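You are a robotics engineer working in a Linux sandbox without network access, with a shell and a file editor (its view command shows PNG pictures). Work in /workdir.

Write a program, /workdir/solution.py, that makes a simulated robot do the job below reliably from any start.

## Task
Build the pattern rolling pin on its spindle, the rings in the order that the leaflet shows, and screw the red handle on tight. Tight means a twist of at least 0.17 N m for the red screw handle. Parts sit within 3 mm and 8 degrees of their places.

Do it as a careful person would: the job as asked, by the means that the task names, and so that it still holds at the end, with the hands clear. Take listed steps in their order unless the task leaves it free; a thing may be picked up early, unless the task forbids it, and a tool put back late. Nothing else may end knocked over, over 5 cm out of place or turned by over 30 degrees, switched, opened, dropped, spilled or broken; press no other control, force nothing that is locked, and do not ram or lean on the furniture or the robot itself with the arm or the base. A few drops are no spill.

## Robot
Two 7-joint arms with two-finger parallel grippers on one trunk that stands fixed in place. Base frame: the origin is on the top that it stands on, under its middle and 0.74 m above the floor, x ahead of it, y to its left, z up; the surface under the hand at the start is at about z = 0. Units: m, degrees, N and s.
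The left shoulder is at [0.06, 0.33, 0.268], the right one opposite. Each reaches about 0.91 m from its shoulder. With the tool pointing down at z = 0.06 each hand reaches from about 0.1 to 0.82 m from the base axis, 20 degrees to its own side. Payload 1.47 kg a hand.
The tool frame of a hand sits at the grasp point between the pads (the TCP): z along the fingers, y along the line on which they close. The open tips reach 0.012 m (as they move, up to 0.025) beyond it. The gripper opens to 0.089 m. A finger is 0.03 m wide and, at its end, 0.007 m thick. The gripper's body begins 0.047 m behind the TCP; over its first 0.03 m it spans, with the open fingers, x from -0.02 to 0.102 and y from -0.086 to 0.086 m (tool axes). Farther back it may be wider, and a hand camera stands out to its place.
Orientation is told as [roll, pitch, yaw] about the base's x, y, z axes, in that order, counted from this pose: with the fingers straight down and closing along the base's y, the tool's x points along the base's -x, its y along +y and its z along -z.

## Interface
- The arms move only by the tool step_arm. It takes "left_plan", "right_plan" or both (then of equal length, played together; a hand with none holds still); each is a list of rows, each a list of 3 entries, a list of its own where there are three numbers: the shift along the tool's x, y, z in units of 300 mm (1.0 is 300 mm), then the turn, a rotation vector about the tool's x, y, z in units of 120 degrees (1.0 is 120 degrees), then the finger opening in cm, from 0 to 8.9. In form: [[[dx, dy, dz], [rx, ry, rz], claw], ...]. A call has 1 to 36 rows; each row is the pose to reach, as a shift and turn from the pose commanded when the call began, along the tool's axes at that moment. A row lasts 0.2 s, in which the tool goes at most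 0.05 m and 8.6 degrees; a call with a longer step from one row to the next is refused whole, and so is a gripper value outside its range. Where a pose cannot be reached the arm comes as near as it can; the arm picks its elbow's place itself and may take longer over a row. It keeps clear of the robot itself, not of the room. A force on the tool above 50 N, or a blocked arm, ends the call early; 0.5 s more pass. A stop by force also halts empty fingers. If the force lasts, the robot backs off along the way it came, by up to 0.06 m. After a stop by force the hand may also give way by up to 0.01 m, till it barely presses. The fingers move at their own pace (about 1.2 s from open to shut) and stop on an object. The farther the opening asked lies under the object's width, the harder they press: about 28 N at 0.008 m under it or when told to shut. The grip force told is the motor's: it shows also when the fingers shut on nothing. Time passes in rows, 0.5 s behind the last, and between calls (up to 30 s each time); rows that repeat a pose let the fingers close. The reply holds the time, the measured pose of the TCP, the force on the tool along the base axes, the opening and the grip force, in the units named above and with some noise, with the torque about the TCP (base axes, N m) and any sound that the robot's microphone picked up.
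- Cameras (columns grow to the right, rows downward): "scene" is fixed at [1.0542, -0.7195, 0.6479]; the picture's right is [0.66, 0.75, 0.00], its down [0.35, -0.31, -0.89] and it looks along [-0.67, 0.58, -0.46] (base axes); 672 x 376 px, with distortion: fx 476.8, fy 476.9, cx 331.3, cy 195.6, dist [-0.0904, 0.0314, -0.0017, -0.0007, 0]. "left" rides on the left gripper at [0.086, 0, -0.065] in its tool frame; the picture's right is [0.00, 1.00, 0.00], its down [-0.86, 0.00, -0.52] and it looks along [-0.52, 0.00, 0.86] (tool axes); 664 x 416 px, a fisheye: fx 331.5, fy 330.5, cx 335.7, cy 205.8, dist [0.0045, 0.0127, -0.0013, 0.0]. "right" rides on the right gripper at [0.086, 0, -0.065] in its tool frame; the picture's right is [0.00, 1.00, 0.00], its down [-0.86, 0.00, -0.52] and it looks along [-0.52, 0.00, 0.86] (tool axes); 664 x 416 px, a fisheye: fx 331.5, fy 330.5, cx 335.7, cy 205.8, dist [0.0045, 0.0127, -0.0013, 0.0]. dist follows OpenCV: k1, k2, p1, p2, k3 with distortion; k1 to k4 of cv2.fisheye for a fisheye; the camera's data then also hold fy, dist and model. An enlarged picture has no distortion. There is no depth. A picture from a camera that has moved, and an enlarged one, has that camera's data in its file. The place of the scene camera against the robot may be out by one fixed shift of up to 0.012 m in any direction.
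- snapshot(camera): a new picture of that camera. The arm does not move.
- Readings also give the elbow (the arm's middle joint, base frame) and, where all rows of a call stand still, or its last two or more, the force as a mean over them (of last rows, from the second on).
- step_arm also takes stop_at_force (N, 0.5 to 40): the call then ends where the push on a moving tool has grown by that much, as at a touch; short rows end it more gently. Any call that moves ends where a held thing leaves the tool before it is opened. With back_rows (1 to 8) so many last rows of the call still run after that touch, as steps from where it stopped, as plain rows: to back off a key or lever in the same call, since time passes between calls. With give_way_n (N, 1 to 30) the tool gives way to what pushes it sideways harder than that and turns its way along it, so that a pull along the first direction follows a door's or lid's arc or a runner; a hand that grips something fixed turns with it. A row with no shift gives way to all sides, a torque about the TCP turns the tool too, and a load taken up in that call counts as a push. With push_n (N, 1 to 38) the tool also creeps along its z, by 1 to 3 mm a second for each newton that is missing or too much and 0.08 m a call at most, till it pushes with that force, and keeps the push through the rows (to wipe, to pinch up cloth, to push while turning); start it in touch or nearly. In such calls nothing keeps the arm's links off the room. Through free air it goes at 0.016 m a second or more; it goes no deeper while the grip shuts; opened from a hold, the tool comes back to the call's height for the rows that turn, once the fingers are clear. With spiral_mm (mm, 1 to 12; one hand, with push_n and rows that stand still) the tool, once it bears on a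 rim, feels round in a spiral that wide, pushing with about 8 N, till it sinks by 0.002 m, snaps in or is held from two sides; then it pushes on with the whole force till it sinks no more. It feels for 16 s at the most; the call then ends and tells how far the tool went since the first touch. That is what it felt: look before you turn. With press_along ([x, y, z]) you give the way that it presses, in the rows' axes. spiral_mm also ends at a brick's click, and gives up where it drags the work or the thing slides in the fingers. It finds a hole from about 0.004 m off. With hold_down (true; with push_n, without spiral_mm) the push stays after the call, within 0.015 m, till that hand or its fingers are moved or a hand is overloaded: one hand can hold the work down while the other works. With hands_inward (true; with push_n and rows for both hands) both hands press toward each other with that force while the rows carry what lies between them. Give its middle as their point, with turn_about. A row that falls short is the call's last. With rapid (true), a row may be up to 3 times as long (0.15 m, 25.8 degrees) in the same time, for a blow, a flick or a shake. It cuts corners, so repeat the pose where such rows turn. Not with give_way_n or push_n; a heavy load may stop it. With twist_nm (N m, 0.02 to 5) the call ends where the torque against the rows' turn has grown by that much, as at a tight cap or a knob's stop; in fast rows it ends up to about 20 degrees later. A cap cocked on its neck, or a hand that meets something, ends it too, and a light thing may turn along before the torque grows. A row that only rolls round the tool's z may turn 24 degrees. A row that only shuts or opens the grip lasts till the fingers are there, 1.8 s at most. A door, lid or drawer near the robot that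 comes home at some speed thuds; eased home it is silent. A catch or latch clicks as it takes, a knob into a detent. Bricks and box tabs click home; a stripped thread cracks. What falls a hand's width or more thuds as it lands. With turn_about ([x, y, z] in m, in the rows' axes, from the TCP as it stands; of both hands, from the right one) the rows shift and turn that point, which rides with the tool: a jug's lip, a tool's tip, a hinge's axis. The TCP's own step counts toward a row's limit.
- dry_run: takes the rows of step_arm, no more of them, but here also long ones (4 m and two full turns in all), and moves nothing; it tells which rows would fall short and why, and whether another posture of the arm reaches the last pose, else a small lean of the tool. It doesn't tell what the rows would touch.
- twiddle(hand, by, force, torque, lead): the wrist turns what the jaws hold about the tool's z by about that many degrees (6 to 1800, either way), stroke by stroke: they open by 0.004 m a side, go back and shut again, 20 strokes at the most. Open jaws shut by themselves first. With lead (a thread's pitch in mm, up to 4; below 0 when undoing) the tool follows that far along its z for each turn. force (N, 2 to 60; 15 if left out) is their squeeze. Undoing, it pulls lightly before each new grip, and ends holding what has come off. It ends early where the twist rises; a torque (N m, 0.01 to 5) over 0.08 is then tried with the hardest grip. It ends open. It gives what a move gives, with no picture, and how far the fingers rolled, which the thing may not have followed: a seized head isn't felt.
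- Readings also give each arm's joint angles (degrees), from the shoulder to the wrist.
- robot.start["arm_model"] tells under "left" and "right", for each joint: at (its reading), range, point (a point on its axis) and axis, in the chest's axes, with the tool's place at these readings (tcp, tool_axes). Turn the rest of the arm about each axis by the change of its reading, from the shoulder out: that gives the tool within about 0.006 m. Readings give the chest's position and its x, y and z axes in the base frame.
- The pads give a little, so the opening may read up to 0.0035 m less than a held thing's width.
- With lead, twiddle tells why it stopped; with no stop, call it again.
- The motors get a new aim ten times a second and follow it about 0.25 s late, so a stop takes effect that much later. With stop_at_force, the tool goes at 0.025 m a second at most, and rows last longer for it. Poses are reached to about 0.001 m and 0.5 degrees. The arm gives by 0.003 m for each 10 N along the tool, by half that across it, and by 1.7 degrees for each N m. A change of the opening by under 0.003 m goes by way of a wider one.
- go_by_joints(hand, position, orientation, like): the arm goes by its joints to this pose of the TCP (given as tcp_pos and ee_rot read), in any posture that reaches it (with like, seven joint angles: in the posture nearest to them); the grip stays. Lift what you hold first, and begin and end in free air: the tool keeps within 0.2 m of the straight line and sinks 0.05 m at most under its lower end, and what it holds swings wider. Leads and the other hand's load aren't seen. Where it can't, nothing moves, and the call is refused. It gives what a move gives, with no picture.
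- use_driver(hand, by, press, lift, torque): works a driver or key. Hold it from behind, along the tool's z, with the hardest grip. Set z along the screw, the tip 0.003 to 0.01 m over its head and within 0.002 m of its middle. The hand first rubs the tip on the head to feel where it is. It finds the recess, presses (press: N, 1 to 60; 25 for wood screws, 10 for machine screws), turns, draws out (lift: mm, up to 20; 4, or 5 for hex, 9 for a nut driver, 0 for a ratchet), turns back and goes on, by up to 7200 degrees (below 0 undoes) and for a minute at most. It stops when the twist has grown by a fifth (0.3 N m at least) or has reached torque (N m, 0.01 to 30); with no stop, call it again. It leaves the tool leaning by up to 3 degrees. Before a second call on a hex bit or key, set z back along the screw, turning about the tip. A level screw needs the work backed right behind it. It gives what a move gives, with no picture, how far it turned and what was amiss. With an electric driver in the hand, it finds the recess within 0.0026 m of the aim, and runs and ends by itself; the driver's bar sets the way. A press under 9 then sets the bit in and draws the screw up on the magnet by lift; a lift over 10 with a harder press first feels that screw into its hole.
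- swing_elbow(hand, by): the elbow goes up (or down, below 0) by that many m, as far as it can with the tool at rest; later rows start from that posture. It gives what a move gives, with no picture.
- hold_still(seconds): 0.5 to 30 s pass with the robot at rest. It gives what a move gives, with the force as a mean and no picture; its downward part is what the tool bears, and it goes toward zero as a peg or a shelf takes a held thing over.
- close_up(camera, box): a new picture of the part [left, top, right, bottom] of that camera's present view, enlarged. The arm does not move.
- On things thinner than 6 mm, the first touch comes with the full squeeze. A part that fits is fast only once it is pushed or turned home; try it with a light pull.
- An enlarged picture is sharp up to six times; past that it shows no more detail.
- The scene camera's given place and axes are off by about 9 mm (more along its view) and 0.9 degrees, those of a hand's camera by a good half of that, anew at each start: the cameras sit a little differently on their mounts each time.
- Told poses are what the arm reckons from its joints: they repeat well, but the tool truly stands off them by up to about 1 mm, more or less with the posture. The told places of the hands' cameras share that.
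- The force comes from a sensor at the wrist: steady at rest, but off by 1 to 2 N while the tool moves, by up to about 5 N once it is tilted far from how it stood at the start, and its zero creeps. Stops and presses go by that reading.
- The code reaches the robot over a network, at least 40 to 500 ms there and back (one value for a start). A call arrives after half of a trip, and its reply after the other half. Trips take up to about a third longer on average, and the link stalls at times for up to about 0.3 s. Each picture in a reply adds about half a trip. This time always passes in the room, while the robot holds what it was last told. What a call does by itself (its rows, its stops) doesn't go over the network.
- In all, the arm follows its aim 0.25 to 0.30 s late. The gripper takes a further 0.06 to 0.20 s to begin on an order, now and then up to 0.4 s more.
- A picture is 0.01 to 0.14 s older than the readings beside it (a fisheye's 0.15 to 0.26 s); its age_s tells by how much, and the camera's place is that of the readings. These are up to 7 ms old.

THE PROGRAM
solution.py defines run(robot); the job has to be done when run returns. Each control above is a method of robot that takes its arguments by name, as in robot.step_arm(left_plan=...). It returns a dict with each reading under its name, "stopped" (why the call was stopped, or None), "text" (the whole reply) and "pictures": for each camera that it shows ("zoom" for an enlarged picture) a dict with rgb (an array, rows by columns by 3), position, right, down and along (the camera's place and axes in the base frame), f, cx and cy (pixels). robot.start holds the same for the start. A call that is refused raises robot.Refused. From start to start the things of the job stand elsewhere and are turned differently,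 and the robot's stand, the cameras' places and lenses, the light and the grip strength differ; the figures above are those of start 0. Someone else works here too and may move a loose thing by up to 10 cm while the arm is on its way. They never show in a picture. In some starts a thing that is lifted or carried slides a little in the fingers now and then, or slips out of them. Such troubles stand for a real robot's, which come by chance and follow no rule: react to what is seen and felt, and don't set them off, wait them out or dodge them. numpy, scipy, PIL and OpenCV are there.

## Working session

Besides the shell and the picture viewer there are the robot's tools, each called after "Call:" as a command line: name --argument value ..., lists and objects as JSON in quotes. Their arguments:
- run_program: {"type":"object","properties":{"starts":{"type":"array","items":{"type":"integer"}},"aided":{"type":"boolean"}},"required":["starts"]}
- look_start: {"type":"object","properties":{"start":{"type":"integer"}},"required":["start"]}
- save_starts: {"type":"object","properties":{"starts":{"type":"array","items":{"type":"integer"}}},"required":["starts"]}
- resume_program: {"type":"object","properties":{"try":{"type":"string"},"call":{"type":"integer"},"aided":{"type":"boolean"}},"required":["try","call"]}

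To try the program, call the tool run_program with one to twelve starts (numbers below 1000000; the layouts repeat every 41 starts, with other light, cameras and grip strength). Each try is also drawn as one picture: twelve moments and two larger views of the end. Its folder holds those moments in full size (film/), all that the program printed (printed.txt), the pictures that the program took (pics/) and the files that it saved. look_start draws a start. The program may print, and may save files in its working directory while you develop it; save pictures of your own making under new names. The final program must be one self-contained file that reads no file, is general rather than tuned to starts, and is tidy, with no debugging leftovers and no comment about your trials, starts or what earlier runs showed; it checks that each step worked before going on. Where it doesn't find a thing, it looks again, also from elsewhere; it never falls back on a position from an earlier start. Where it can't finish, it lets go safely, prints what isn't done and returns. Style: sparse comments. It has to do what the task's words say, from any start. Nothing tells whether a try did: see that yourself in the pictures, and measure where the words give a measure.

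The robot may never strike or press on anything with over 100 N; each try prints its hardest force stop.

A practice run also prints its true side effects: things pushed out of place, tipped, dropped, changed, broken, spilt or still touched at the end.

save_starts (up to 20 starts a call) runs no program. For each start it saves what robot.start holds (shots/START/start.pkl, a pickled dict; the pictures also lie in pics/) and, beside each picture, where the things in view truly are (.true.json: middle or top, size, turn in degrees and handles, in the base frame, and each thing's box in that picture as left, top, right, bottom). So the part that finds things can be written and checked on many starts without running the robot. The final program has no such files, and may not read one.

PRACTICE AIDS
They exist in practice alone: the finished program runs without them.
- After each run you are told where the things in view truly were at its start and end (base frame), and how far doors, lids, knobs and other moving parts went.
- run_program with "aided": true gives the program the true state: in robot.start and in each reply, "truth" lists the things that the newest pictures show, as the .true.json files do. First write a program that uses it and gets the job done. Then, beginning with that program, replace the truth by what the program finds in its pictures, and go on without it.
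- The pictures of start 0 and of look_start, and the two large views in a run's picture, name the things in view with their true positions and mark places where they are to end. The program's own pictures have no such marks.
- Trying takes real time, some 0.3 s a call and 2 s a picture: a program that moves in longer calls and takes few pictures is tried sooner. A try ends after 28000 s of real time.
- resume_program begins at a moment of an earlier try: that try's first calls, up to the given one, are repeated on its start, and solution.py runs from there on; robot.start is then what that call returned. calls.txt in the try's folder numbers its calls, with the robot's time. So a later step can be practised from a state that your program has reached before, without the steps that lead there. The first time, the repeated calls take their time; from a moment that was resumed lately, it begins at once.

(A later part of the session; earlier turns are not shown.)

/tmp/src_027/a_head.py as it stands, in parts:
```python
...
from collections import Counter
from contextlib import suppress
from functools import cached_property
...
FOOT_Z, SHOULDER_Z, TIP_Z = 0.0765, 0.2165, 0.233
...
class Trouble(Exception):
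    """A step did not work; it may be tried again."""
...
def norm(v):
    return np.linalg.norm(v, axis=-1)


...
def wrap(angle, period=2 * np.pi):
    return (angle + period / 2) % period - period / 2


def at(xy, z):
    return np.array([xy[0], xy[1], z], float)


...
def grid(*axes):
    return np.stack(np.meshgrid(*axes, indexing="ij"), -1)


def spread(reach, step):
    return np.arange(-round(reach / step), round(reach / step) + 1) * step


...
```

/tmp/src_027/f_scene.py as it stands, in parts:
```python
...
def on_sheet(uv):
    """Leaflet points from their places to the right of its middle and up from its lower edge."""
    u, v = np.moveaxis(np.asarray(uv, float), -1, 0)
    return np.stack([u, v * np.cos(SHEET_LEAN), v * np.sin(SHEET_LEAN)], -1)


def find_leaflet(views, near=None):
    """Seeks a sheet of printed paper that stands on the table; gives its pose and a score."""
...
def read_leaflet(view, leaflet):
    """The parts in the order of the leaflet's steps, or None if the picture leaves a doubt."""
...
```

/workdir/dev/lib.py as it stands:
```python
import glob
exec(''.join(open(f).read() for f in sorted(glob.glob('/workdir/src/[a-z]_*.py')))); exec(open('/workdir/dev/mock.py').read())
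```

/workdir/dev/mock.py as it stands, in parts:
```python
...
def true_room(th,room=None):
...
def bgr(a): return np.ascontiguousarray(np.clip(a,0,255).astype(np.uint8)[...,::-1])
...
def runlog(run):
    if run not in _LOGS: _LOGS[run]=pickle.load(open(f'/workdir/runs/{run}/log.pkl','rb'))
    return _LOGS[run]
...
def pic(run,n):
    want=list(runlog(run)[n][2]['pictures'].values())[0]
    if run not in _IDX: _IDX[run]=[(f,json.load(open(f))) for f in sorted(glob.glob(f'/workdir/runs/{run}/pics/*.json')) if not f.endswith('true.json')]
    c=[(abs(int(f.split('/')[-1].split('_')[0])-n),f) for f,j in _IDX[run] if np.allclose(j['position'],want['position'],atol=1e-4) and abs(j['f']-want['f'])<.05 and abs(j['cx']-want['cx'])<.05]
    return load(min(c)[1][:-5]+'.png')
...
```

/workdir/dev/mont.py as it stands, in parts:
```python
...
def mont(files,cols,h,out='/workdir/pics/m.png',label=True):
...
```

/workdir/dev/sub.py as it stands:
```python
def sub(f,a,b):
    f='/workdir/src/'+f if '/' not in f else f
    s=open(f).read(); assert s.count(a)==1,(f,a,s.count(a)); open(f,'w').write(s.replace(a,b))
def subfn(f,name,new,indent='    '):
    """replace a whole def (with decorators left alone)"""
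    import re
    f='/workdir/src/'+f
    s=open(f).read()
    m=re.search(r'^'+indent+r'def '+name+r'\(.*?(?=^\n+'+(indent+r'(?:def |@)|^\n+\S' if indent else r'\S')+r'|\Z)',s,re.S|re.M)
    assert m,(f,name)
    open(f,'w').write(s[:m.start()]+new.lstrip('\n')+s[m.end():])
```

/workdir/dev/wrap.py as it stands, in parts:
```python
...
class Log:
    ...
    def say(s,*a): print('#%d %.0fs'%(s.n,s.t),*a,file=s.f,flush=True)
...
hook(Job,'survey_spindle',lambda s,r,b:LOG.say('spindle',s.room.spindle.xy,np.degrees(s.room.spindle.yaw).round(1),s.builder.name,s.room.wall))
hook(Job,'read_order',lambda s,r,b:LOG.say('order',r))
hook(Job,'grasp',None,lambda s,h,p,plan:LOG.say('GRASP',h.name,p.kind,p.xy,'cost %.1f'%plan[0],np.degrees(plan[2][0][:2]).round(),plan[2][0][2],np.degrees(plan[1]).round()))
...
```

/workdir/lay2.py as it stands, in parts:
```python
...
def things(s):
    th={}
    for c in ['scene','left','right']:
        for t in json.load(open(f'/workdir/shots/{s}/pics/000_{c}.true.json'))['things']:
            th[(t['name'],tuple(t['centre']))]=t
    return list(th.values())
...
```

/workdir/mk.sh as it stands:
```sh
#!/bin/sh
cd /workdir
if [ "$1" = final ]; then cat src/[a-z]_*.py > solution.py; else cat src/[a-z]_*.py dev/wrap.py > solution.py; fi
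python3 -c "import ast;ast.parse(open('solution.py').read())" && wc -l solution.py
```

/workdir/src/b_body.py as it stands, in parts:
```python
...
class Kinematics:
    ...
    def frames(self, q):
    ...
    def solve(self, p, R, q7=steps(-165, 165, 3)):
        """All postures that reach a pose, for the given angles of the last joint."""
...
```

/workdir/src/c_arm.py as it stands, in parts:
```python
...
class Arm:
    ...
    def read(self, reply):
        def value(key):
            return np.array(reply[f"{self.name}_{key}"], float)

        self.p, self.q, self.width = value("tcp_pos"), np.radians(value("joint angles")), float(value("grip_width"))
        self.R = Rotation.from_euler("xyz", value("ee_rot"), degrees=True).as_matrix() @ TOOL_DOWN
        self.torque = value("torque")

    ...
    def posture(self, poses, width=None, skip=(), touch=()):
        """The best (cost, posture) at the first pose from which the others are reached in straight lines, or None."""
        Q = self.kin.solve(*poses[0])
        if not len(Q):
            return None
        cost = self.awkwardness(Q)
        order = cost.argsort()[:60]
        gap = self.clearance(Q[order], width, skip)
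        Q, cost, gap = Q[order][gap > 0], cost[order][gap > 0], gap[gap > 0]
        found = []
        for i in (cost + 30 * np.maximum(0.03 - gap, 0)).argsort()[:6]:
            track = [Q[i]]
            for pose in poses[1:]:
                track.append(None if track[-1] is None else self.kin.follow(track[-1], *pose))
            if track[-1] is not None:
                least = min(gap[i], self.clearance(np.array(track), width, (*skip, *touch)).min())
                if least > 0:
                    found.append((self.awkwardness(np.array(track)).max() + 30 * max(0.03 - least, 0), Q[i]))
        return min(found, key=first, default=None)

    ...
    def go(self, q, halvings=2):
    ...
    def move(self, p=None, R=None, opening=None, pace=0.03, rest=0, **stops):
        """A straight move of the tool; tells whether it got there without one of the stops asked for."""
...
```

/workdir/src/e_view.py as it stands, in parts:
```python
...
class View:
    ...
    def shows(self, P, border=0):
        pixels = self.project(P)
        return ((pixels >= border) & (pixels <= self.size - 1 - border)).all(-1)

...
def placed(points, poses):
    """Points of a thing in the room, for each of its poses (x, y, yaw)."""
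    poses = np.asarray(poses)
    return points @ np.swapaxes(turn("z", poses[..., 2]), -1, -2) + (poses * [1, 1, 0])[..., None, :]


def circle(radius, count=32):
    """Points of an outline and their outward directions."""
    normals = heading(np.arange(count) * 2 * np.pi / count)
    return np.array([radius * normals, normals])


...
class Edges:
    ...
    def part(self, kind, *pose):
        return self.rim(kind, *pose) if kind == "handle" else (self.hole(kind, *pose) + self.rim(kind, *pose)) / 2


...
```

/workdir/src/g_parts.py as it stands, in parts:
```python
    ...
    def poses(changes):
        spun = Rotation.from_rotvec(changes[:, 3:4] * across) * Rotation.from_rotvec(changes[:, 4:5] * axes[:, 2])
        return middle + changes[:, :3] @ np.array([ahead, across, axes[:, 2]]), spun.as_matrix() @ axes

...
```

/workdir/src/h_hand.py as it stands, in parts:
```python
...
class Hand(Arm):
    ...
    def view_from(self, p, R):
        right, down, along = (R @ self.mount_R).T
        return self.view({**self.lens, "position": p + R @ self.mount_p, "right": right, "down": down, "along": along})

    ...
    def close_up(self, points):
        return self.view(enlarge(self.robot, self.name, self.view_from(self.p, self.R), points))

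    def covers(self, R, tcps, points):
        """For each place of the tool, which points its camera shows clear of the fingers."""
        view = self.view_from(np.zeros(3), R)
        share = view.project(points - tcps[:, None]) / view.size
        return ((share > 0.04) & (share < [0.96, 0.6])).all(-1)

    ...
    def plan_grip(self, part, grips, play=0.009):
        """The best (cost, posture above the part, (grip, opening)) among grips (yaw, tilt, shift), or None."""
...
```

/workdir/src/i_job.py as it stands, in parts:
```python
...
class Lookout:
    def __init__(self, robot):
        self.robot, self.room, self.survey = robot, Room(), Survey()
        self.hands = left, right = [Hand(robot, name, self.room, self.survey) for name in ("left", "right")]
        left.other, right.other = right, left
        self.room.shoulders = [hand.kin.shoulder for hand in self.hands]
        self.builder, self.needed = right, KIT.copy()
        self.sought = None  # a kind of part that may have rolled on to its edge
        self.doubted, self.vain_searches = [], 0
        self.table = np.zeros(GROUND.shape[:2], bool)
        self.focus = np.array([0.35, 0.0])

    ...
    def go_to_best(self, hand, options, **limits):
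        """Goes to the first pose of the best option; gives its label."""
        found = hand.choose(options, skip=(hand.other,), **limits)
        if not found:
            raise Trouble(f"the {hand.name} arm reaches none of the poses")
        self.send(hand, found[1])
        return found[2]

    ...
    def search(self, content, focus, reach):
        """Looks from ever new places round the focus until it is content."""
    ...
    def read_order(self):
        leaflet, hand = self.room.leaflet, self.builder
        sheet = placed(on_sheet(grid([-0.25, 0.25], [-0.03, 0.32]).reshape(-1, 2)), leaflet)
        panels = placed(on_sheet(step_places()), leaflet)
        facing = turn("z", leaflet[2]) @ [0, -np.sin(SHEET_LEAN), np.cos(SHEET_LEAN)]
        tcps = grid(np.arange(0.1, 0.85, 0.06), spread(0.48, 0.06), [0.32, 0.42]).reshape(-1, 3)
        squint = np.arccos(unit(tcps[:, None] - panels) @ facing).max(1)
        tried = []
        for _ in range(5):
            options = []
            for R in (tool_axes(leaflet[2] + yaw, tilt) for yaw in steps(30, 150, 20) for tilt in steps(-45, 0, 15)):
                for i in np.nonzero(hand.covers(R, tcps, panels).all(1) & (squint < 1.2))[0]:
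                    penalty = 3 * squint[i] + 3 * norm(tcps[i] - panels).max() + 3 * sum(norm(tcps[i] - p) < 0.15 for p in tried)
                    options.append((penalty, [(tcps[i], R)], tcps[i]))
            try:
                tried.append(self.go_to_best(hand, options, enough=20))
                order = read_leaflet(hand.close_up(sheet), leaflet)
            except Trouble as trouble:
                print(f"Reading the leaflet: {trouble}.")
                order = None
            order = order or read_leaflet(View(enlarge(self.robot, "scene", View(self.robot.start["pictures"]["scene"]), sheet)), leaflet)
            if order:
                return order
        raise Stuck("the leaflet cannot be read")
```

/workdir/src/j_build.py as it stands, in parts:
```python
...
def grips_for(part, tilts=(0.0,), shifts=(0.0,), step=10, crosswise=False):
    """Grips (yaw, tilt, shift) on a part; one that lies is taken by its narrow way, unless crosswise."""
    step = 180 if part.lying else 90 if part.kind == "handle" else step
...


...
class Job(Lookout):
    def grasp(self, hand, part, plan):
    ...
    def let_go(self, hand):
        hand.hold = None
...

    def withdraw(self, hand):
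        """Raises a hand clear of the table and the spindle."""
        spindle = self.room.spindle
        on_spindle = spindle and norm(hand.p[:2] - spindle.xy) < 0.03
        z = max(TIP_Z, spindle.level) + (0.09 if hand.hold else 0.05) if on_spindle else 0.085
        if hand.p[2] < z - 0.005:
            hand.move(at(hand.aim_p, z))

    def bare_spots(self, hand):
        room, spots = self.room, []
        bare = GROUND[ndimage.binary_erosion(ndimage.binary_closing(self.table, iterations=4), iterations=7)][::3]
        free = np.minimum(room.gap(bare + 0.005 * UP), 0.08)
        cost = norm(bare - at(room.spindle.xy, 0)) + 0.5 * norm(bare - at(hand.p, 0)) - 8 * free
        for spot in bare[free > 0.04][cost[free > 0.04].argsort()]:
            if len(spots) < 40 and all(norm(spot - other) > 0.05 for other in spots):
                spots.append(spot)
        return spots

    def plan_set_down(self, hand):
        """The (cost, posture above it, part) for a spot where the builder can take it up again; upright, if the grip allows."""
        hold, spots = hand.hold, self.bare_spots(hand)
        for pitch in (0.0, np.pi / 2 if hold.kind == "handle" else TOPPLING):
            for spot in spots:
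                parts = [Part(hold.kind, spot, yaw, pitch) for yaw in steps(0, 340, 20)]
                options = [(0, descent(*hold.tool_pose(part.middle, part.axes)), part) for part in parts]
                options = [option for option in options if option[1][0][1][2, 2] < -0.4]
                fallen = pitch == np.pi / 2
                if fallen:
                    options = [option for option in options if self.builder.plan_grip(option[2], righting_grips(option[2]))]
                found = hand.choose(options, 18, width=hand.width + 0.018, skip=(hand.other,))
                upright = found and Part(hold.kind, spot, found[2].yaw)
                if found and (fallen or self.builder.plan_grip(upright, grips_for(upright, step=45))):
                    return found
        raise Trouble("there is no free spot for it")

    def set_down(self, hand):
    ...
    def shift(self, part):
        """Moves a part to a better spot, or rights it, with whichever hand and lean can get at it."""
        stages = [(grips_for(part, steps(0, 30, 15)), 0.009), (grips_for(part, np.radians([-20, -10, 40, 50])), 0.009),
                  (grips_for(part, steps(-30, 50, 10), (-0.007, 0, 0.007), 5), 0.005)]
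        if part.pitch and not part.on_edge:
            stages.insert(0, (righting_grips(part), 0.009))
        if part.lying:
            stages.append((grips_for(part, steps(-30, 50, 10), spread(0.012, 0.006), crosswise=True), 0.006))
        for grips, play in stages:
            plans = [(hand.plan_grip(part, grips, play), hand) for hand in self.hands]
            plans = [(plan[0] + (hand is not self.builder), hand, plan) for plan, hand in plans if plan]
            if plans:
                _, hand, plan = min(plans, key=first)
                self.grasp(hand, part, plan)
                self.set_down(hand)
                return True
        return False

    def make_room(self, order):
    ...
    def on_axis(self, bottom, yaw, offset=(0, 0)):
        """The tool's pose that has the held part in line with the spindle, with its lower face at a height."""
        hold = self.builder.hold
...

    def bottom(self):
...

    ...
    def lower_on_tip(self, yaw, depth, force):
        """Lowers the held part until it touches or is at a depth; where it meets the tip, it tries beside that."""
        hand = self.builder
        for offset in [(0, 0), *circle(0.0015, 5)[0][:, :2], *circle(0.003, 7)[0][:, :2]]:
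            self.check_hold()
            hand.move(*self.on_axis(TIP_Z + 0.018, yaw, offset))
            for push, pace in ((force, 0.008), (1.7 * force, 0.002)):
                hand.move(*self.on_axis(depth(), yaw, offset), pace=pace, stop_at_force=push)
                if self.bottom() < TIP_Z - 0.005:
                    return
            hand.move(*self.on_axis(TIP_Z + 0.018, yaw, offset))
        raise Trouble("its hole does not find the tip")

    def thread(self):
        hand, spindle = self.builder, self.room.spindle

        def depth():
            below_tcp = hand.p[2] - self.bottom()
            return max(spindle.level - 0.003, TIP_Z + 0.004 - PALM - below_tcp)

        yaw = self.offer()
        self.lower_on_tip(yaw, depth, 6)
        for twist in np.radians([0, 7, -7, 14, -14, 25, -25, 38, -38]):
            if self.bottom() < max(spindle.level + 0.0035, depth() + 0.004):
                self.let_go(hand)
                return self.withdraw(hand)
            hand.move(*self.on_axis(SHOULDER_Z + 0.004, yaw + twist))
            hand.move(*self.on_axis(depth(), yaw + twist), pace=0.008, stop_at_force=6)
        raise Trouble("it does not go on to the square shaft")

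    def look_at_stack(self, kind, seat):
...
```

View /workdir/pics/m.png

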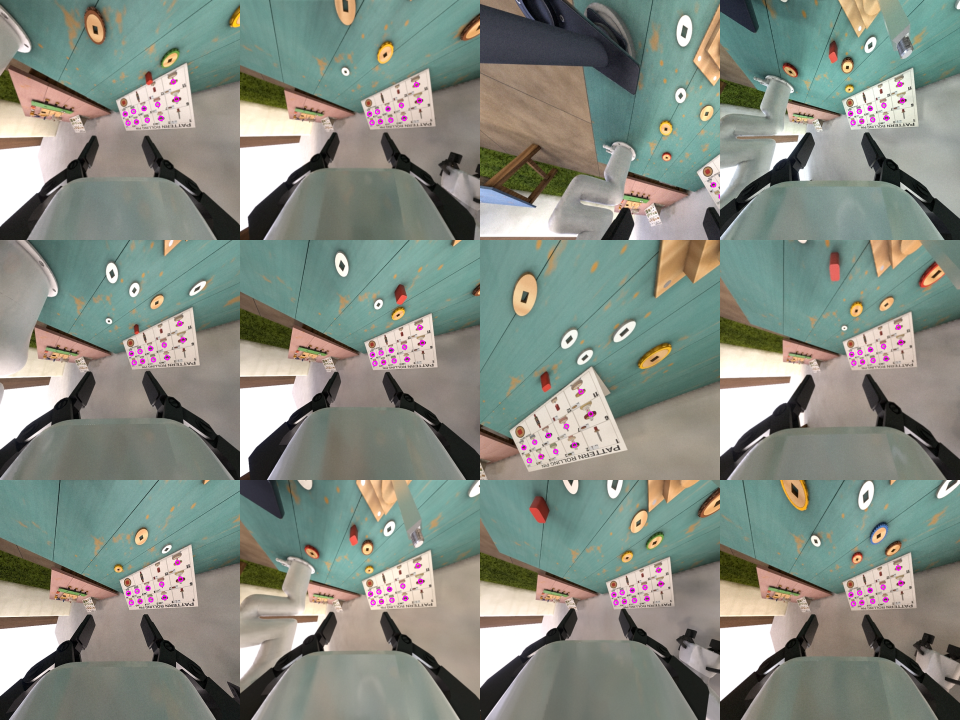

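```bash
cd /workdir && cp -r src /tmp/src_v1 && python3 - <<'E'
exec(open('dev/sub.py').read())
sub('i_job.py','''        leaflet, hand = self.room.leaflet, self.builder
        sheet = placed(on_sheet(grid([-0.25, 0.25], [-0.03, 0.32]).reshape(-1, 2)), leaflet)
''','''        """Reads the leaflet from near by, which also tells better where it stands."""
        leaflet, hand = self.room.leaflet, self.builder
        sheet = placed(on_sheet(grid(spread(0.25, 0.05), np.linspace(-0.03, 0.32, 6)).reshape(-1, 2)), leaflet)
''')
sub('i_job.py','''                for i in np.nonzero(hand.covers(R, tcps, panels).all(1) & (squint < 1.2))[0]:
                    penalty = 3 * squint[i] + 3 * norm(tcps[i] - panels).max() + 3 * sum(norm(tcps[i] - p) < 0.15 for p in tried)
                    options.append((penalty, [(tcps[i], R)], tcps[i]))
            try:
                tried.append(self.go_to_best(hand, options, enough=20))
                order = read_leaflet(hand.close_up(sheet), leaflet)
''','''                missed = 1 - hand.covers(R, tcps, sheet).mean(1)
                for i in np.nonzero(hand.covers(R, tcps, panels).all(1) & (squint < 1.2))[0]:
                    penalty = squint[i] + norm(tcps[i] - panels).max() + 2 * missed[i] + sum(norm(tcps[i] - p) < 0.15 for p in tried)
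                    options.append((3 * penalty, [(tcps[i], R)], tcps[i]))
            try:
                tried.append(self.go_to_best(hand, options, enough=20))
                view = hand.close_up(sheet[hand.view_from(hand.p, hand.R).shows(sheet)])
                pose, score = find_leaflet([view], leaflet)
                self.room.leaflet = pose if score > 1.0 else self.room.leaflet
                order = read_leaflet(view, leaflet)
''')
sub('j_build.py','''        for grips, play in stages:
            plans = [(hand.plan_grip(part, grips, play), hand) for hand in self.hands]
            plans = [(plan[0] + (hand is not self.builder), hand, plan) for plan, hand in plans if plan]
            if plans:
                _, hand, plan = min(plans, key=first)
                self.grasp(hand, part, plan)
                self.set_down(hand)
                return True
        return False
''','''        plans = []
        for rank, (grips, play) in enumerate(stages):
            found = [(hand.plan_grip(part, grips, play), hand) for hand in self.hands]
            plans += [(plan[0] + (hand is not self.builder) + rank, hand, plan) for plan, hand in found if plan]
            if any(part.pitch or cost < 3.5 + rank for cost, _, _ in plans):
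                break
        if plans:
            _, hand, plan = min(plans, key=first)
            self.grasp(hand, part, plan)
            self.set_down(hand)
        return bool(plans)
''')
sub('c_arm.py','''        Q = self.kin.solve(*poses[0])
        if not len(Q):''','''        Q = self.kin.solve(*poses[0])
        Q = Q[self.kin.frames(Q)[0][3][:, 0] > self.kin.shoulder[0] - 0.22]  # no reaching round behind the mast
        if not len(Q):''')
sub('j_build.py','''        """Raises a hand clear of the table and the spindle."""''','''        """Raises a hand clear of the spindle, or as far off the table as it will go."""''')
sub('j_build.py','''        if hand.p[2] < z - 0.005:
            hand.move(at(hand.aim_p, z))
''','''        if hand.p[2] < z - 0.005:
            with nullcontext() if on_spindle else suppress(Trouble):
                hand.move(at(hand.aim_p, z))
''')
sub('a_head.py','from contextlib import suppress','from contextlib import nullcontext, suppress')
sub('j_build.py','''        """Lowers the held part until it touches or is at a depth; where it meets the tip, it tries beside that."""''',
'''        """Lowers the held part until it touches or is at a depth, trying beside the tip if it meets that; gives the offset."""''')
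sub('j_build.py','''                if self.bottom() < TIP_Z - 0.005:
                    return
''','''                if self.bottom() < TIP_Z - 0.005:
                    return offset
''')
sub('j_build.py','''        self.lower_on_tip(yaw, depth, 6)
        for twist in np.radians([0, 7, -7, 14, -14, 25, -25, 38, -38]):
            if self.bottom() < max(spindle.level + 0.0035, depth() + 0.004):
                self.let_go(hand)
                return self.withdraw(hand)
            hand.move(*self.on_axis(SHOULDER_Z + 0.004, yaw + twist))
            hand.move(*self.on_axis(depth(), yaw + twist), pace=0.008, stop_at_force=6)
        raise Trouble("it does not go on to the square shaft")
''','''        offset = self.lower_on_tip(yaw, depth, 6)
        twisted = [(yaw + twist, offset) for twist in np.radians([0, 7, -7, 14, -14, 25, -25, 38, -38])]
        aims = twisted[:3] + [(yaw, offset + shift) for shift in circle(0.0015, 6)[0][:, :2]] + twisted[3:]
        while self.bottom() > max(spindle.level + 0.0035, depth() + 0.004):
            if not aims:
                raise Trouble("it does not go on to the square shaft")
            aim = aims.pop(0)
            hand.move(*self.on_axis(SHOULDER_Z + 0.004, *aim))
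            hand.move(*self.on_axis(depth(), *aim), pace=0.008, stop_at_force=6)
        self.let_go(hand)
        self.withdraw(hand)
''')
sub('dev/wrap.py',"LOG.say('order',r)","LOG.say('order',r,s.room.leaflet)")
E
./mk.sh; cat dev/dryall.sh; sh dev/dryall.sh 2>&1 | tail -30
```

```text
1863 solution.py
#!/bin/sh
cd /workdir
OMP_NUM_THREADS=1 python3 dev/dry.py $(seq 0 2 39) > /tmp/dry0.txt 2>&1 &
OMP_NUM_THREADS=1 python3 dev/dry.py $(seq 1 2 39) > /tmp/dry1.txt 2>&1; wait
cat /tmp/dry0.txt /tmp/dry1.txt | uniq -c | sed 's/^ *1 //' | grep -v -E "^  calls .* cpu ([0-9]|1[0-9])$|^  [lr] .* c[0-4]\.. t(0|15|30) s0" | awk '{printf "%s%s", (/^[0-9]+ (right|left)/ ? "\n" : " |"), $0}' | tr -s ' ' | grep '|' | cut -c1-420
10 right [0.23 0.2 ] | r spacer [0.01 0.09] c1.7 t-20 s0.0 q [ 67. 19. 29. 119. -2. 64. 21.] | 4 r spacer [0.05 0.19] c1.6 t15 s0.0 q [ 56. 19. 33. 125. 4. 30. -57.] |The spacer part: it cannot be brought to a place where it can be taken. | 6 r spacer [0.05 0.19] c1.6 t15 s0.0 q [ 56. 19. 33. 125. 4. 30. -57.] |The spacer part: it cannot be brought to a place where it can be taken. | 6 r spacer [0.05 0.19] c1.6 t15 s
20 right [0.23 0.2 ] | l spacer [0.17 0.51] c1.6 t-10 s0.0 q [-55. -31. -5. 169. -2. 52. 9.] | calls 294 cpu 20
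30 right [0.23 0.15] | r brown [0.12 0.23] c3.7 t50 s0.0 q [ 85. 19. -4. 127. 117. 26. -138.] | calls 249 cpu 40
34 right [0.23 0.15] | l spacer [0.1 0.43] c3.1 t50 s0.0 q [ 7. -31. -80. 156. -21. 85. -156.] | r spacer [0.09 0.02] c2.1 t-20 s0.0 q [ 21. 1. 57. 141. 19. 53. 39.] | l disc [0.19 0.48] c1.7 t-10 s0.0 q [-49. -36. 1. 172. -1. 54. -6.] | calls 319 cpu 31
38 right [0.18 0.05] | r spacer [ 0.09 -0.01] c2.4 t-10 s0.0 q [ 73. -13. 7. 156. 18. 39. 69.]
11 right [ 0.5 -0.07] | calls 227 cpu 22
```

```bash
cd /workdir && python3 - <<'E'
exec(open('dev/sub.py').read())
sub('i_job.py','''        self.doubted, self.vain_searches = [], 0
        self.table''','''        self.doubted, self.vain_searches, self.bad_spots = [], 0, []
        self.table''')
sub('j_build.py','''            if len(spots) < 40 and all(norm(spot - other) > 0.05 for other in spots):''','''            if len(spots) < 40 and all(norm(spot - other) > 0.05 for other in spots + self.bad_spots):''')
sub('j_build.py','''            self.grasp(hand, part, plan)
            self.set_down(hand)
''','''            self.grasp(hand, part, plan)
            self.bad_spots.append(at(part.xy, 0))
            self.set_down(hand)
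''')
sub('j_build.py','grips_for(upright, step=45))','grips_for(upright, step=30), play=0.012)')
E
./mk.sh; sh dev/dryall.sh 2>&1 | tail -30; grep -c "" /tmp/dry0.txt /tmp/dry1.txt; grep -i "stuck\|error\|part:" /tmp/dry?.txt | head
```

```text
1864 solution.py
10 right [0.23 0.2 ] | r spacer [0.01 0.09] c1.7 t-20 s0.0 q [ 67. 19. 29. 119. -2. 64. 21.]
20 right [0.23 0.2 ] | l spacer [0.17 0.51] c1.5 t-10 s0.0 q [-60. -31. 1. 169. 2. 52. 6.] | calls 293 cpu 26
30 right [0.23 0.15] | r brown [0.12 0.23] c3.7 t50 s0.0 q [ 85. 19. -4. 127. 117. 26. -138.] | calls 252 cpu 37
34 right [0.23 0.15] | l spacer [0.1 0.43] c3.1 t50 s0.0 q [ 7. -31. -80. 156. -21. 85. -156.] | r spacer [0.09 0.02] c2.0 t-20 s0.0 q [ 21. 1. 57. 141. 19. 53. 39.] | l disc [0.19 0.48] c1.7 t-10 s0.0 q [-49. -36. 1. 172. -1. 54. -6.] | calls 320 cpu 29
38 right [0.18 0.05] | r spacer [ 0.09 -0.01] c2.4 t-10 s0.0 q [ 73. -13. 7. 156. 18. 39. 69.]
11 right [ 0.5 -0.07] | calls 227 cpu 23
/tmp/dry0.txt:77
/tmp/dry1.txt:70
```

Call:
run_program --starts '[71981,244083,123034,587814,205061,287153,369051,533048]'

```text
start 71981: the program ran to its end; ended at 622 s after 310 calls; force stops 0; side effects: none; picture: runs/038_start71981/film.png
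truly, at the start (base frame, m): green leaf ring middle [0.539, -0.207, 0.009], turned -96.0 degrees; white spacer middle [0.305, -0.27, 0.005], turned 150.0 degrees; yellow dot ring middle [0.351, 0.141, 0.009], turned -158.0 degrees; white spacer middle [0.754, -0.103, 0.005], turned 111.0 degrees; red diamond ring middle [0.703, 0.035, 0.009], turned -124.0 degrees; white spacer middle [0.176, 0.014, 0.005], turned -173.0 degrees; blue stripe ring middle [0.415, -0.158, 0.009], turned 29.0 degrees; white spacer middle [0.486, 0.065, 0.005], turned 58.0 degrees; brown cross ring middle [0.358, 0.053, 0.009], turned 90.0 degrees; wooden end disc middle [0.493, 0.162, 0.005], turned -130.0 degrees; red screw handle middle [0.592, -0.015, 0.028], turned 77.0 degrees; square spindle middle [0.5, -0.07, 0.123], turned 0.0 degrees
truly, at the end (base frame, m): green leaf ring middle [0.5, -0.07, 0.086], turned -89.0 degrees; white spacer middle [0.5, -0.071, 0.128], turned 179.0 degrees; yellow dot ring middle [0.5, -0.07, 0.114], turned 179.0 degrees; white spacer middle [0.5, -0.07, 0.184], turned 179.0 degrees; red diamond ring middle [0.5, -0.071, 0.142], turned -91.0 degrees; white spacer middle [0.5, -0.07, 0.1], turned 179.0 degrees; blue stripe ring middle [0.5, -0.071, 0.17], turned 1.0 degrees; white spacer middle [0.5, -0.071, 0.156], turned 89.0 degrees; brown cross ring middle [0.5, -0.07, 0.198], turned 89.0 degrees; wooden end disc middle [0.5, -0.07, 0.212], turned 179.0 degrees; red screw handle middle [0.5, -0.07, 0.244], turned 50.0 degrees
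The leaflet's order: green, spacer, yellow, spacer, red, spacer, blue, spacer, brown, disc, handle
The yellow part: the fingers met something.
The red part: it slipped out of the fingers.
The rolling pin is built and its handle is tight.

start 244083: the program ran to its end; ended at 812 s after 408 calls; force stops 0; side effects: none; picture: runs/038_start244083/film.png
truly, at the start (base frame, m): green leaf ring middle [0.425, 0.079, 0.009], turned -100.0 degrees; white spacer middle [0.391, 0.347, 0.005], turned -55.0 degrees; yellow dot ring middle [0.407, 0.229, 0.009], turned -167.0 degrees; white spacer middle [0.011, 0.09, 0.005], turned 26.0 degrees; red diamond ring middle [0.109, 0.184, 0.009], turned 74.0 degrees; white spacer middle [0.284, 0.32, 0.005], turned 30.0 degrees; blue stripe ring middle [0.284, 0.405, 0.009], turned -133.0 degrees; white spacer middle [0.239, 0.043, 0.005], turned 103.0 degrees; brown cross ring middle [0.224, -0.107, 0.009], turned -133.0 degrees; wooden end disc middle [0.103, 0.097, 0.005], turned 116.0 degrees; red screw handle middle [0.45, 0.0, 0.028], turned -57.0 degrees; pin leaflet middle [0.605, -0.053, 0.133], turned -83.0 degrees; square spindle middle [0.23, 0.2, 0.123], turned -90.0 degrees
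truly, at the end (base frame, m): green leaf ring middle [0.23, 0.2, 0.086], turned -90.0 degrees; white spacer middle [0.23, 0.201, 0.128], turned -90.0 degrees; yellow dot ring middle [0.23, 0.2, 0.114], turned -178.0 degrees; white spacer middle [0.23, 0.2, 0.156], turned -90.0 degrees; red diamond ring middle [0.23, 0.2, 0.142], turned 87.0 degrees; white spacer middle [0.23, 0.2, 0.184], turned -3.0 degrees; blue stripe ring middle [0.23, 0.2, 0.17], turned -90.0 degrees; white spacer middle [0.23, 0.2, 0.1], turned 90.0 degrees; brown cross ring middle [0.23, 0.2, 0.198], turned -91.0 degrees; wooden end disc middle [0.23, 0.201, 0.212], turned 89.0 degrees; red screw handle middle [0.23, 0.2, 0.244], turned -31.0 degrees
The leaflet's order: green, spacer, yellow, spacer, red, spacer, blue, spacer, brown, disc, handle
The spacer part: the fingers did not get it.
The rolling pin is built and its handle is tight.

start 123034: the program ran to its end; ended at 887 s after 415 calls; force stops 0; side effects: none; picture: runs/038_start123034/film.png
truly, at the start (base frame, m): green leaf ring middle [0.087, 0.116, 0.009], turned 160.0 degrees; white spacer middle [0.096, 0.426, 0.005], turned -152.0 degrees; yellow dot ring middle [0.411, -0.066, 0.009], turned -61.0 degrees; white spacer middle [0.414, 0.283, 0.005], turned -152.0 degrees; red diamond ring middle [0.109, -0.172, 0.009], turned 126.0 degrees; white spacer middle [0.321, 0.107, 0.005], turned -16.0 degrees; blue stripe ring middle [0.205, 0.345, 0.009], turned 115.0 degrees; white spacer middle [0.089, 0.023, 0.005], turned 105.0 degrees; brown cross ring middle [0.304, 0.015, 0.009], turned 38.0 degrees; wooden end disc middle [0.187, 0.479, 0.005], turned -78.0 degrees; red screw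 handle middle [0.228, 0.02, 0.028], turned 66.0 degrees; pin leaflet middle [0.603, -0.019, 0.133], turned -100.0 degrees; square spindle middle [0.23, 0.15, 0.123], turned -90.0 degrees
truly, at the end (base frame, m): green leaf ring middle [0.23, 0.15, 0.086], turned 180.0 degrees; white spacer middle [0.23, 0.15, 0.156], turned 90.0 degrees; yellow dot ring middle [0.23, 0.15, 0.114], turned 3.0 degrees; white spacer middle [0.229, 0.15, 0.128], turned 180.0 degrees; red diamond ring middle [0.23, 0.151, 0.142], turned -90.0 degrees; white spacer middle [0.23, 0.15, 0.1], turned 0.0 degrees; blue stripe ring middle [0.23, 0.15, 0.17], turned 90.0 degrees; white spacer middle [0.23, 0.151, 0.184], turned 178.0 degrees; brown cross ring middle [0.23, 0.151, 0.198], turned 89.0 degrees; wooden end disc middle [0.23, 0.151, 0.212], turned 179.0 degrees; red screw handle middle [0.23, 0.15, 0.244], turned 59.0 degrees
The leaflet's order: green, spacer, yellow, spacer, red, spacer, blue, spacer, brown, disc, handle
The rolling pin is built and its handle is tight.

start 587814: the program ran to its end; ended at 582 s after 305 calls; force stops 0; side effects: none; picture: runs/038_start587814/film.png
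truly, at the start (base frame, m): green leaf ring middle [0.207, 0.198, 0.009], turned 93.0 degrees; white spacer middle [0.312, 0.19, 0.005], turned 81.0 degrees; yellow dot ring middle [0.163, -0.103, 0.009], turned -137.0 degrees; white spacer middle [0.406, 0.141, 0.005], turned -88.0 degrees; red diamond ring middle [0.046, -0.17, 0.009], turned 12.0 degrees; white spacer middle [0.057, 0.106, 0.005], turned -90.0 degrees; blue stripe ring middle [0.32, -0.124, 0.009], turned -61.0 degrees; white spacer middle [0.092, -0.008, 0.005], turned -94.0 degrees; brown cross ring middle [0.2, -0.229, 0.009], turned 57.0 degrees; wooden end disc middle [0.291, -0.015, 0.005], turned 63.0 degrees; red screw handle middle [0.358, -0.214, 0.028], turned -86.0 degrees; pin leaflet middle [0.579, -0.14, 0.133], turned -98.0 degrees; square spindle middle [0.18, 0.05, 0.123], turned -90.0 degrees
truly, at the end (base frame, m): green leaf ring middle [0.179, 0.05, 0.086], turned 89.0 degrees; white spacer middle [0.18, 0.05, 0.128], turned 88.0 degrees; yellow dot ring middle [0.18, 0.05, 0.114], turned -92.0 degrees; white spacer middle [0.18, 0.05, 0.156], turned -93.0 degrees; red diamond ring middle [0.18, 0.05, 0.142], turned 177.0 degrees; blue stripe ring middle [0.179, 0.05, 0.17], turned -1.0 degrees; white spacer middle [0.179, 0.05, 0.1], turned -91.0 degrees; brown cross ring middle [0.18, 0.05, 0.198], turned 179.0 degrees; wooden end disc middle [0.179, 0.05, 0.212], turned 88.0 degrees; red screw handle middle [0.18, 0.05, 0.244], turned -30.0 degrees
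The leaflet's order: green, spacer, yellow, spacer, red, spacer, blue, spacer, brown, disc, handle
The rolling pin is built and its handle is tight.

start 205061: the program ran to its end; ended at 765 s after 416 calls; force stops 0; side effects: none; picture: runs/038_start205061/film.png
truly, at the start (base frame, m): green leaf ring middle [0.427, 0.187, 0.009], turned -34.0 degrees; white spacer middle [0.171, 0.51, 0.005], turned -83.0 degrees; yellow dot ring middle [0.25, -0.097, 0.009], turned 36.0 degrees; white spacer middle [0.334, 0.154, 0.005], turned -91.0 degrees; red diamond ring middle [0.382, -0.006, 0.009], turned -147.0 degrees; white spacer middle [0.32, 0.359, 0.005], turned -94.0 degrees; blue stripe ring middle [0.314, 0.455, 0.009], turned 40.0 degrees; white spacer middle [0.136, 0.081, 0.005], turned -136.0 degrees; brown cross ring middle [0.397, 0.3, 0.009], turned 22.0 degrees; wooden end disc middle [0.191, 0.323, 0.005], turned -142.0 degrees; red screw handle middle [0.105, -0.053, 0.028], turned 47.0 degrees; square spindle middle [0.23, 0.2, 0.123], turned -90.0 degrees; pin leaflet middle [0.625, 0.048, 0.133], turned -101.0 degrees
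truly, at the end (base frame, m): green leaf ring middle [0.23, 0.2, 0.086], turned 1.0 degrees; white spacer middle [0.23, 0.2, 0.184], turned 88.0 degrees; yellow dot ring middle [0.23, 0.2, 0.114], turned 90.0 degrees; red diamond ring middle [0.23, 0.2, 0.142], turned -90.0 degrees; blue stripe ring middle [0.23, 0.2, 0.17], turned 90.0 degrees; brown cross ring middle [0.23, 0.2, 0.198], turned -2.0 degrees; wooden end disc middle [0.23, 0.2, 0.212], turned 177.0 degrees; red screw handle middle [0.23, 0.2, 0.244], turned 47.0 degrees
The leaflet's order: green, spacer, yellow, spacer, red, spacer, blue, spacer, brown, disc, handle
The red part: it slipped out of the fingers.
The rolling pin is built and its handle is tight.

start 287153: the program ran to its end; ended at 666 s after 342 calls; force stops 0; side effects: none; picture: runs/038_start287153/film.png
truly, at the start (base frame, m): green leaf ring middle [0.34, 0.237, 0.009], turned 150.0 degrees; white spacer middle [0.337, 0.133, 0.005], turned -73.0 degrees; yellow dot ring middle [0.203, -0.096, 0.009], turned -156.0 degrees; white spacer middle [0.197, 0.019, 0.005], turned 75.0 degrees; red diamond ring middle [0.283, -0.231, 0.009], turned -76.0 degrees; white spacer middle [0.47, 0.322, 0.005], turned -62.0 degrees; blue stripe ring middle [0.271, 0.375, 0.009], turned -19.0 degrees; white spacer middle [0.14, 0.109, 0.005], turned -167.0 degrees; brown cross ring middle [0.115, 0.234, 0.009], turned -160.0 degrees; wooden end disc middle [0.315, 0.031, 0.005], turned -61.0 degrees; red screw handle middle [0.434, 0.056, 0.028], turned -177.0 degrees; square spindle middle [0.23, 0.15, 0.123], turned -90.0 degrees; pin leaflet middle [0.64, -0.032, 0.133], turned -89.0 degrees
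truly, at the end (base frame, m): green leaf ring middle [0.23, 0.15, 0.086], turned 178.0 degrees; yellow dot ring middle [0.23, 0.15, 0.114], turned 178.0 degrees; red diamond ring middle [0.23, 0.15, 0.142], turned 0.0 degrees; white spacer middle [0.23, 0.15, 0.184], turned -91.0 degrees; blue stripe ring middle [0.23, 0.15, 0.17], turned -1.0 degrees; brown cross ring middle [0.23, 0.15, 0.198], turned 179.0 degrees; wooden end disc middle [0.23, 0.15, 0.212], turned 0.0 degrees; red screw handle middle [0.23, 0.15, 0.244], turned 145.0 degrees
The leaflet's order: green, spacer, yellow, spacer, red, spacer, blue, spacer, brown, disc, handle
The rolling pin is built and its handle is tight.

start 369051: the program ran to its end; ended at 825 s after 376 calls; force stops 0; side effects: none; picture: runs/038_start369051/film.png
truly, at the start (base frame, m): green leaf ring middle [0.425, 0.079, 0.009], turned -100.0 degrees; white spacer middle [0.391, 0.347, 0.005], turned -55.0 degrees; yellow dot ring middle [0.407, 0.229, 0.009], turned -167.0 degrees; white spacer middle [0.011, 0.09, 0.005], turned 26.0 degrees; red diamond ring middle [0.109, 0.184, 0.009], turned 74.0 degrees; white spacer middle [0.284, 0.32, 0.005], turned 30.0 degrees; blue stripe ring middle [0.284, 0.405, 0.009], turned -133.0 degrees; white spacer middle [0.239, 0.043, 0.005], turned 103.0 degrees; brown cross ring middle [0.224, -0.107, 0.009], turned -133.0 degrees; wooden end disc middle [0.103, 0.097, 0.005], turned 116.0 degrees; red screw handle middle [0.45, 0.0, 0.028], turned -57.0 degrees; square spindle middle [0.23, 0.2, 0.123], turned -90.0 degrees; pin leaflet middle [0.605, -0.053, 0.133], turned -83.0 degrees
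truly, at the end (base frame, m): green leaf ring middle [0.23, 0.2, 0.086], turned -90.0 degrees; white spacer middle [0.23, 0.2, 0.156], turned -90.0 degrees; yellow dot ring middle [0.23, 0.2, 0.114], turned 180.0 degrees; red diamond ring middle [0.23, 0.2, 0.142], turned 90.0 degrees; white spacer middle [0.23, 0.2, 0.128], turned 0.0 degrees; blue stripe ring middle [0.23, 0.2, 0.17], turned -90.0 degrees; white spacer middle [0.23, 0.2, 0.1], turned 90.0 degrees; brown cross ring middle [0.23, 0.2, 0.198], turned -90.0 degrees; wooden end disc middle [0.23, 0.2, 0.212], turned 89.0 degrees; red screw handle middle [0.23, 0.2, 0.244], turned -29.0 degrees
The leaflet's order: green, spacer, yellow, spacer, red, spacer, blue, spacer, brown, disc, handle
The yellow part: it is no longer where it was.
The rolling pin is built and its handle is tight.

start 533048: the program ran to its end; ended at 646 s after 333 calls; force stops 0; side effects: none; picture: runs/038_start533048/film.png
truly, at the start (base frame, m): green leaf ring middle [0.258, 0.084, 0.009], turned 110.0 degrees; white spacer middle [0.395, -0.017, 0.005], turned -153.0 degrees; yellow dot ring middle [0.579, -0.144, 0.009], turned -52.0 degrees; white spacer middle [0.825, 0.102, 0.005], turned 169.0 degrees; red diamond ring middle [0.847, -0.073, 0.009], turned 28.0 degrees; white spacer middle [0.61, 0.078, 0.005], turned 3.0 degrees; blue stripe ring middle [0.316, -0.11, 0.009], turned -177.0 degrees; white spacer middle [0.361, 0.115, 0.005], turned -120.0 degrees; brown cross ring middle [0.701, 0.07, 0.009], turned 112.0 degrees; wooden end disc middle [0.538, 0.042, 0.005], turned -105.0 degrees; red screw handle middle [0.601, -0.029, 0.028], turned -157.0 degrees; square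 spindle middle [0.5, -0.07, 0.123], turned 0.0 degrees; pin leaflet middle [0.666, 0.299, 0.133], turned 0.0 degrees
truly, at the end (base frame, m): green leaf ring middle [0.499, -0.071, 0.086], turned 89.0 degrees; yellow dot ring middle [0.5, -0.07, 0.114], turned 0.0 degrees; white spacer middle [0.5, -0.071, 0.184], turned 88.0 degrees; red diamond ring middle [0.5, -0.071, 0.142], turned 90.0 degrees; blue stripe ring middle [0.5, -0.071, 0.17], turned 177.0 degrees; brown cross ring middle [0.5, -0.071, 0.198], turned 178.0 degrees; wooden end disc middle [0.5, -0.071, 0.212], turned 178.0 degrees; red screw handle middle [0.5, -0.071, 0.244], turned 151.0 degrees
The leaflet's order: green, spacer, yellow, spacer, red, spacer, blue, spacer, brown, disc, handle
The rolling pin is built and its handle is tight.
```

```bash
cd /workdir; cat > /tmp/a.py <<'E'
exec(open('dev/lib.py').read())
import re
ims=[]
for f in sorted(glob.glob('runs/%s*/dev.txt'%sys.argv[1])):
    run=f.split('/')[1]; n=int(run.split('start')[1]); txt=open(f).read()
    est=np.array(re.search(r'bearings \[(.*?)\]',txt)[1].split(),float)
    m=re.search(r'#(\d+) \S+ order \[.*?\] \[(.*?)\]',txt); k=int(m[1]); new=np.array(m[2].split(),float); L=runlog(run); k0=int(re.search(r'#(\d+) \S+ spindle',txt)[1])
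    cs=[i for i in range(k0+1,k+1) if L[i][0]=='close_up']
    try: true=true_room(things(n%41)).leaflet
    except Exception: true=None
    ends=lambda p: placed(np.array([[-.21,0,0],[.21,0,0]]),p)
    print(run,len(cs),None if true is None else [int(norm(ends(p)-ends(true)).max()*1000) for p in (est,new)])
    ims.append(bgr(pic(run,cs[0])['rgb']))
mont(ims[:8],4,200)
E
python3 /tmp/a.py 038; grep -B5 -A4 "met something" runs/038_start71981/dev.txt | cut -c1-170; grep "GRASP\|set down\|TROUBLE\|REFUSED" runs/038_start244083/dev.txt | cut -c1-110
```

```text
038_start123034 1 [5, 3]
038_start205061 1 [6, 5]
038_start244083 1 [10, 7]
038_start287153 1 [32, 2]
038_start369051 1 [9, 8]
038_start533048 1 None
038_start587814 1 [32, 5]
038_start71981 1 [55, 5]
#70 106s lowered to 0.1642 level 0.0945 [ 0.4998 -0.0693]
#73 110s stack spacer ('0.0955', '')
#73 110s GRASP right yellow [0.3511 0.1411] cost 0.9 [123.   0.] 0.0 [ 55.  26.   4. 107.  -2.  47. 117.]
#78 116s observe right [0.35 0.14 0.08] seen 3 known 9 worst 0.0  fix [ 3.   3.6 -6.   3.3  3.7  7.1]
#80 121s    step_arm {'stopped': "stopped in row 7 (right hand): the force on the tool changed by as much as was asked; the commanded pose now lies on the row's line, as 
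#80 121s grasp TROUBLE the fingers met something
#85 126s observe right [ 0.34 -0.    0.46] seen 6 known 9 worst 0.0  fix [ 2.9  3.6 -6.   3.2  3.9  7.2]
#85 126s GRASP right yellow [0.3947 0.183 ] cost 1.1 [189.   0.] 0.0 [57. 36.  0. 91. -0. 53. 48.]
#90 133s observe right [0.39 0.18 0.08] seen 3 known 9 worst 0.0  fix [ 2.9  3.7 -5.8  3.4  3.8  7.6]
#98 144s hold yellow moved [-0.   0.3  0. ] [-0.   0.   0.4] 
#46 58s GRASP right green [0.424  0.0794] cost 1.3 [339.   0.] 0.0 [  50.   25.   -2.  109.    1.   46. -111.]
#70 99s GRASP right spacer [0.2395 0.043 ] cost 0.5 [344.   0.] 0.0 [ 61.   3.   4. 140.  -0.  37. -99.]
#88 128s GRASP right yellow [0.4066 0.2286] cost 1.4 [304.   0.] 0.0 [ 58.  46.  -0.  75.   0.  60. -66.]
#112 166s GRASP right spacer [0.2837 0.3196] cost 2.3 [282.   0.] 0.0 [ 70.  53.   2.  61.  -1.  66. -30.]
#120 178s grasp TROUBLE the fingers did not get it
#122 181s GRASP left spacer [0.3905 0.3468] cost 0.4 [315.   0.] 0.0 [ -3. -12.   1. 156.   0.  36. 132.]
#140 212s set down [0.35 0.3 ]
#140 212s GRASP right spacer [0.35 0.3 ] cost 1.9 [260.   0.] 0.0 [ 66.  56.  -1.  57.   1.  68. -15.]
#167 258s GRASP right red [0.1092 0.184 ] cost 1.2 [236.   0.] 0.0 [ 88.  20.  -3. 117.   2.  43.  27.]
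#167 258s park TROUBLE there is no free way for the left arm
#195 307s GRASP right spacer [0.0102 0.09  ] cost 3.0 [57. 30.] 0.0 [  67.   23.   23.  113.    8.   71. -150.
#195 307s park TROUBLE there is no free way for the left arm
#222 359s set down [0.21 0.05]
#222 359s GRASP right spacer [0.21 0.05] cost 0.4 [390.   0.] 0.0 [  58.    2.   11.  141.   -1.   37. -141.]
#245 398s GRASP left blue [0.2836 0.4049] cost 1.6 [-43.   0.] 0.0 [ -5. -35. -17. 173. -15.  42. 129.]
#263 430s set down [0.3  0.34]
#263 430s GRASP right blue [0.3  0.34] cost 2.3 [340.   0.] 0.0 [ 71.  63.  -1.  43.   1.  73. -90.]
#291 476s GRASP left spacer [0.1981 0.3415] cost 2.1 [330.  30.] 0.0 [ -6. -31.  19. 168.  -1.  69. 159.]
#312 512s set down [0.25 0.34]
#312 512s GRASP right spacer [0.25 0.34] cost 2.3 [40.  0.] 0.0 [  76.   57.   -3.   55.    3.   68. -147.]
#340 562s GRASP right brown [ 0.2238 -0.1067] cost 0.8 [-21.   0.] 0.0 [  54.  -23.   -1.  166.   -0.   37. -1
#360 593s GRASP right disc [0.1031 0.0968] cost 0.8 [365.   0.] 0.0 [  90.    6.   -6.  136.    1.   38. -102.
#379 620s GRASP right handle [ 0.4508 -0.0008] cost 1.0 [297.   0.] 0.0 [ 45.  17.  -5. 117.   2.  46. -78.]
```

View /workdir/pics/m.png

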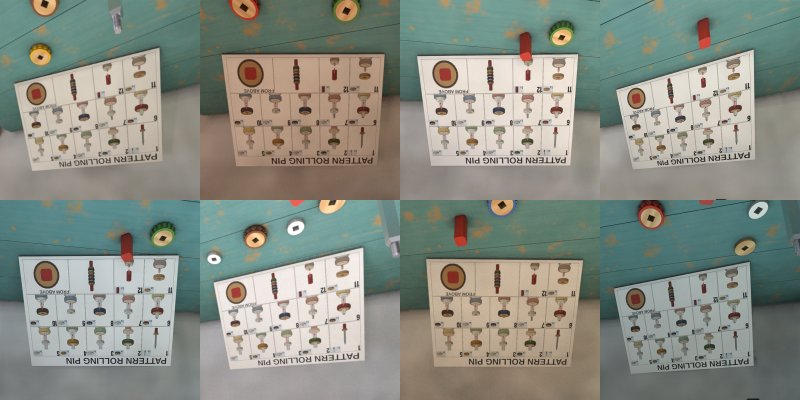

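```bash
cd /workdir && ./mk.sh final && python3 -m pyflakes solution.py; awk 'length>150' solution.py | wc -l; cp solution.py /tmp/final_v2.py; python3 -c "
import random;random.seed(11)
L=list(range(41));random.shuffle(L);print([41*random.randrange(300,24000)+l for l in L])"
```

```text
1789 solution.py
0
[683726, 18456, 902302, 126452, 626709, 892023, 386005, 558807, 752890, 124079, 963250, 353525, 435904, 320846, 701371, 400637, 52250, 106641, 768878, 157314, 550259, 157131, 403113, 531585, 102071, 34990, 932424, 13001, 299145, 294066, 82577, 643734, 516753, 964725, 546213, 576267, 110445, 773054, 857954, 278999, 919043]
python3.13: No module named pyflakes
```

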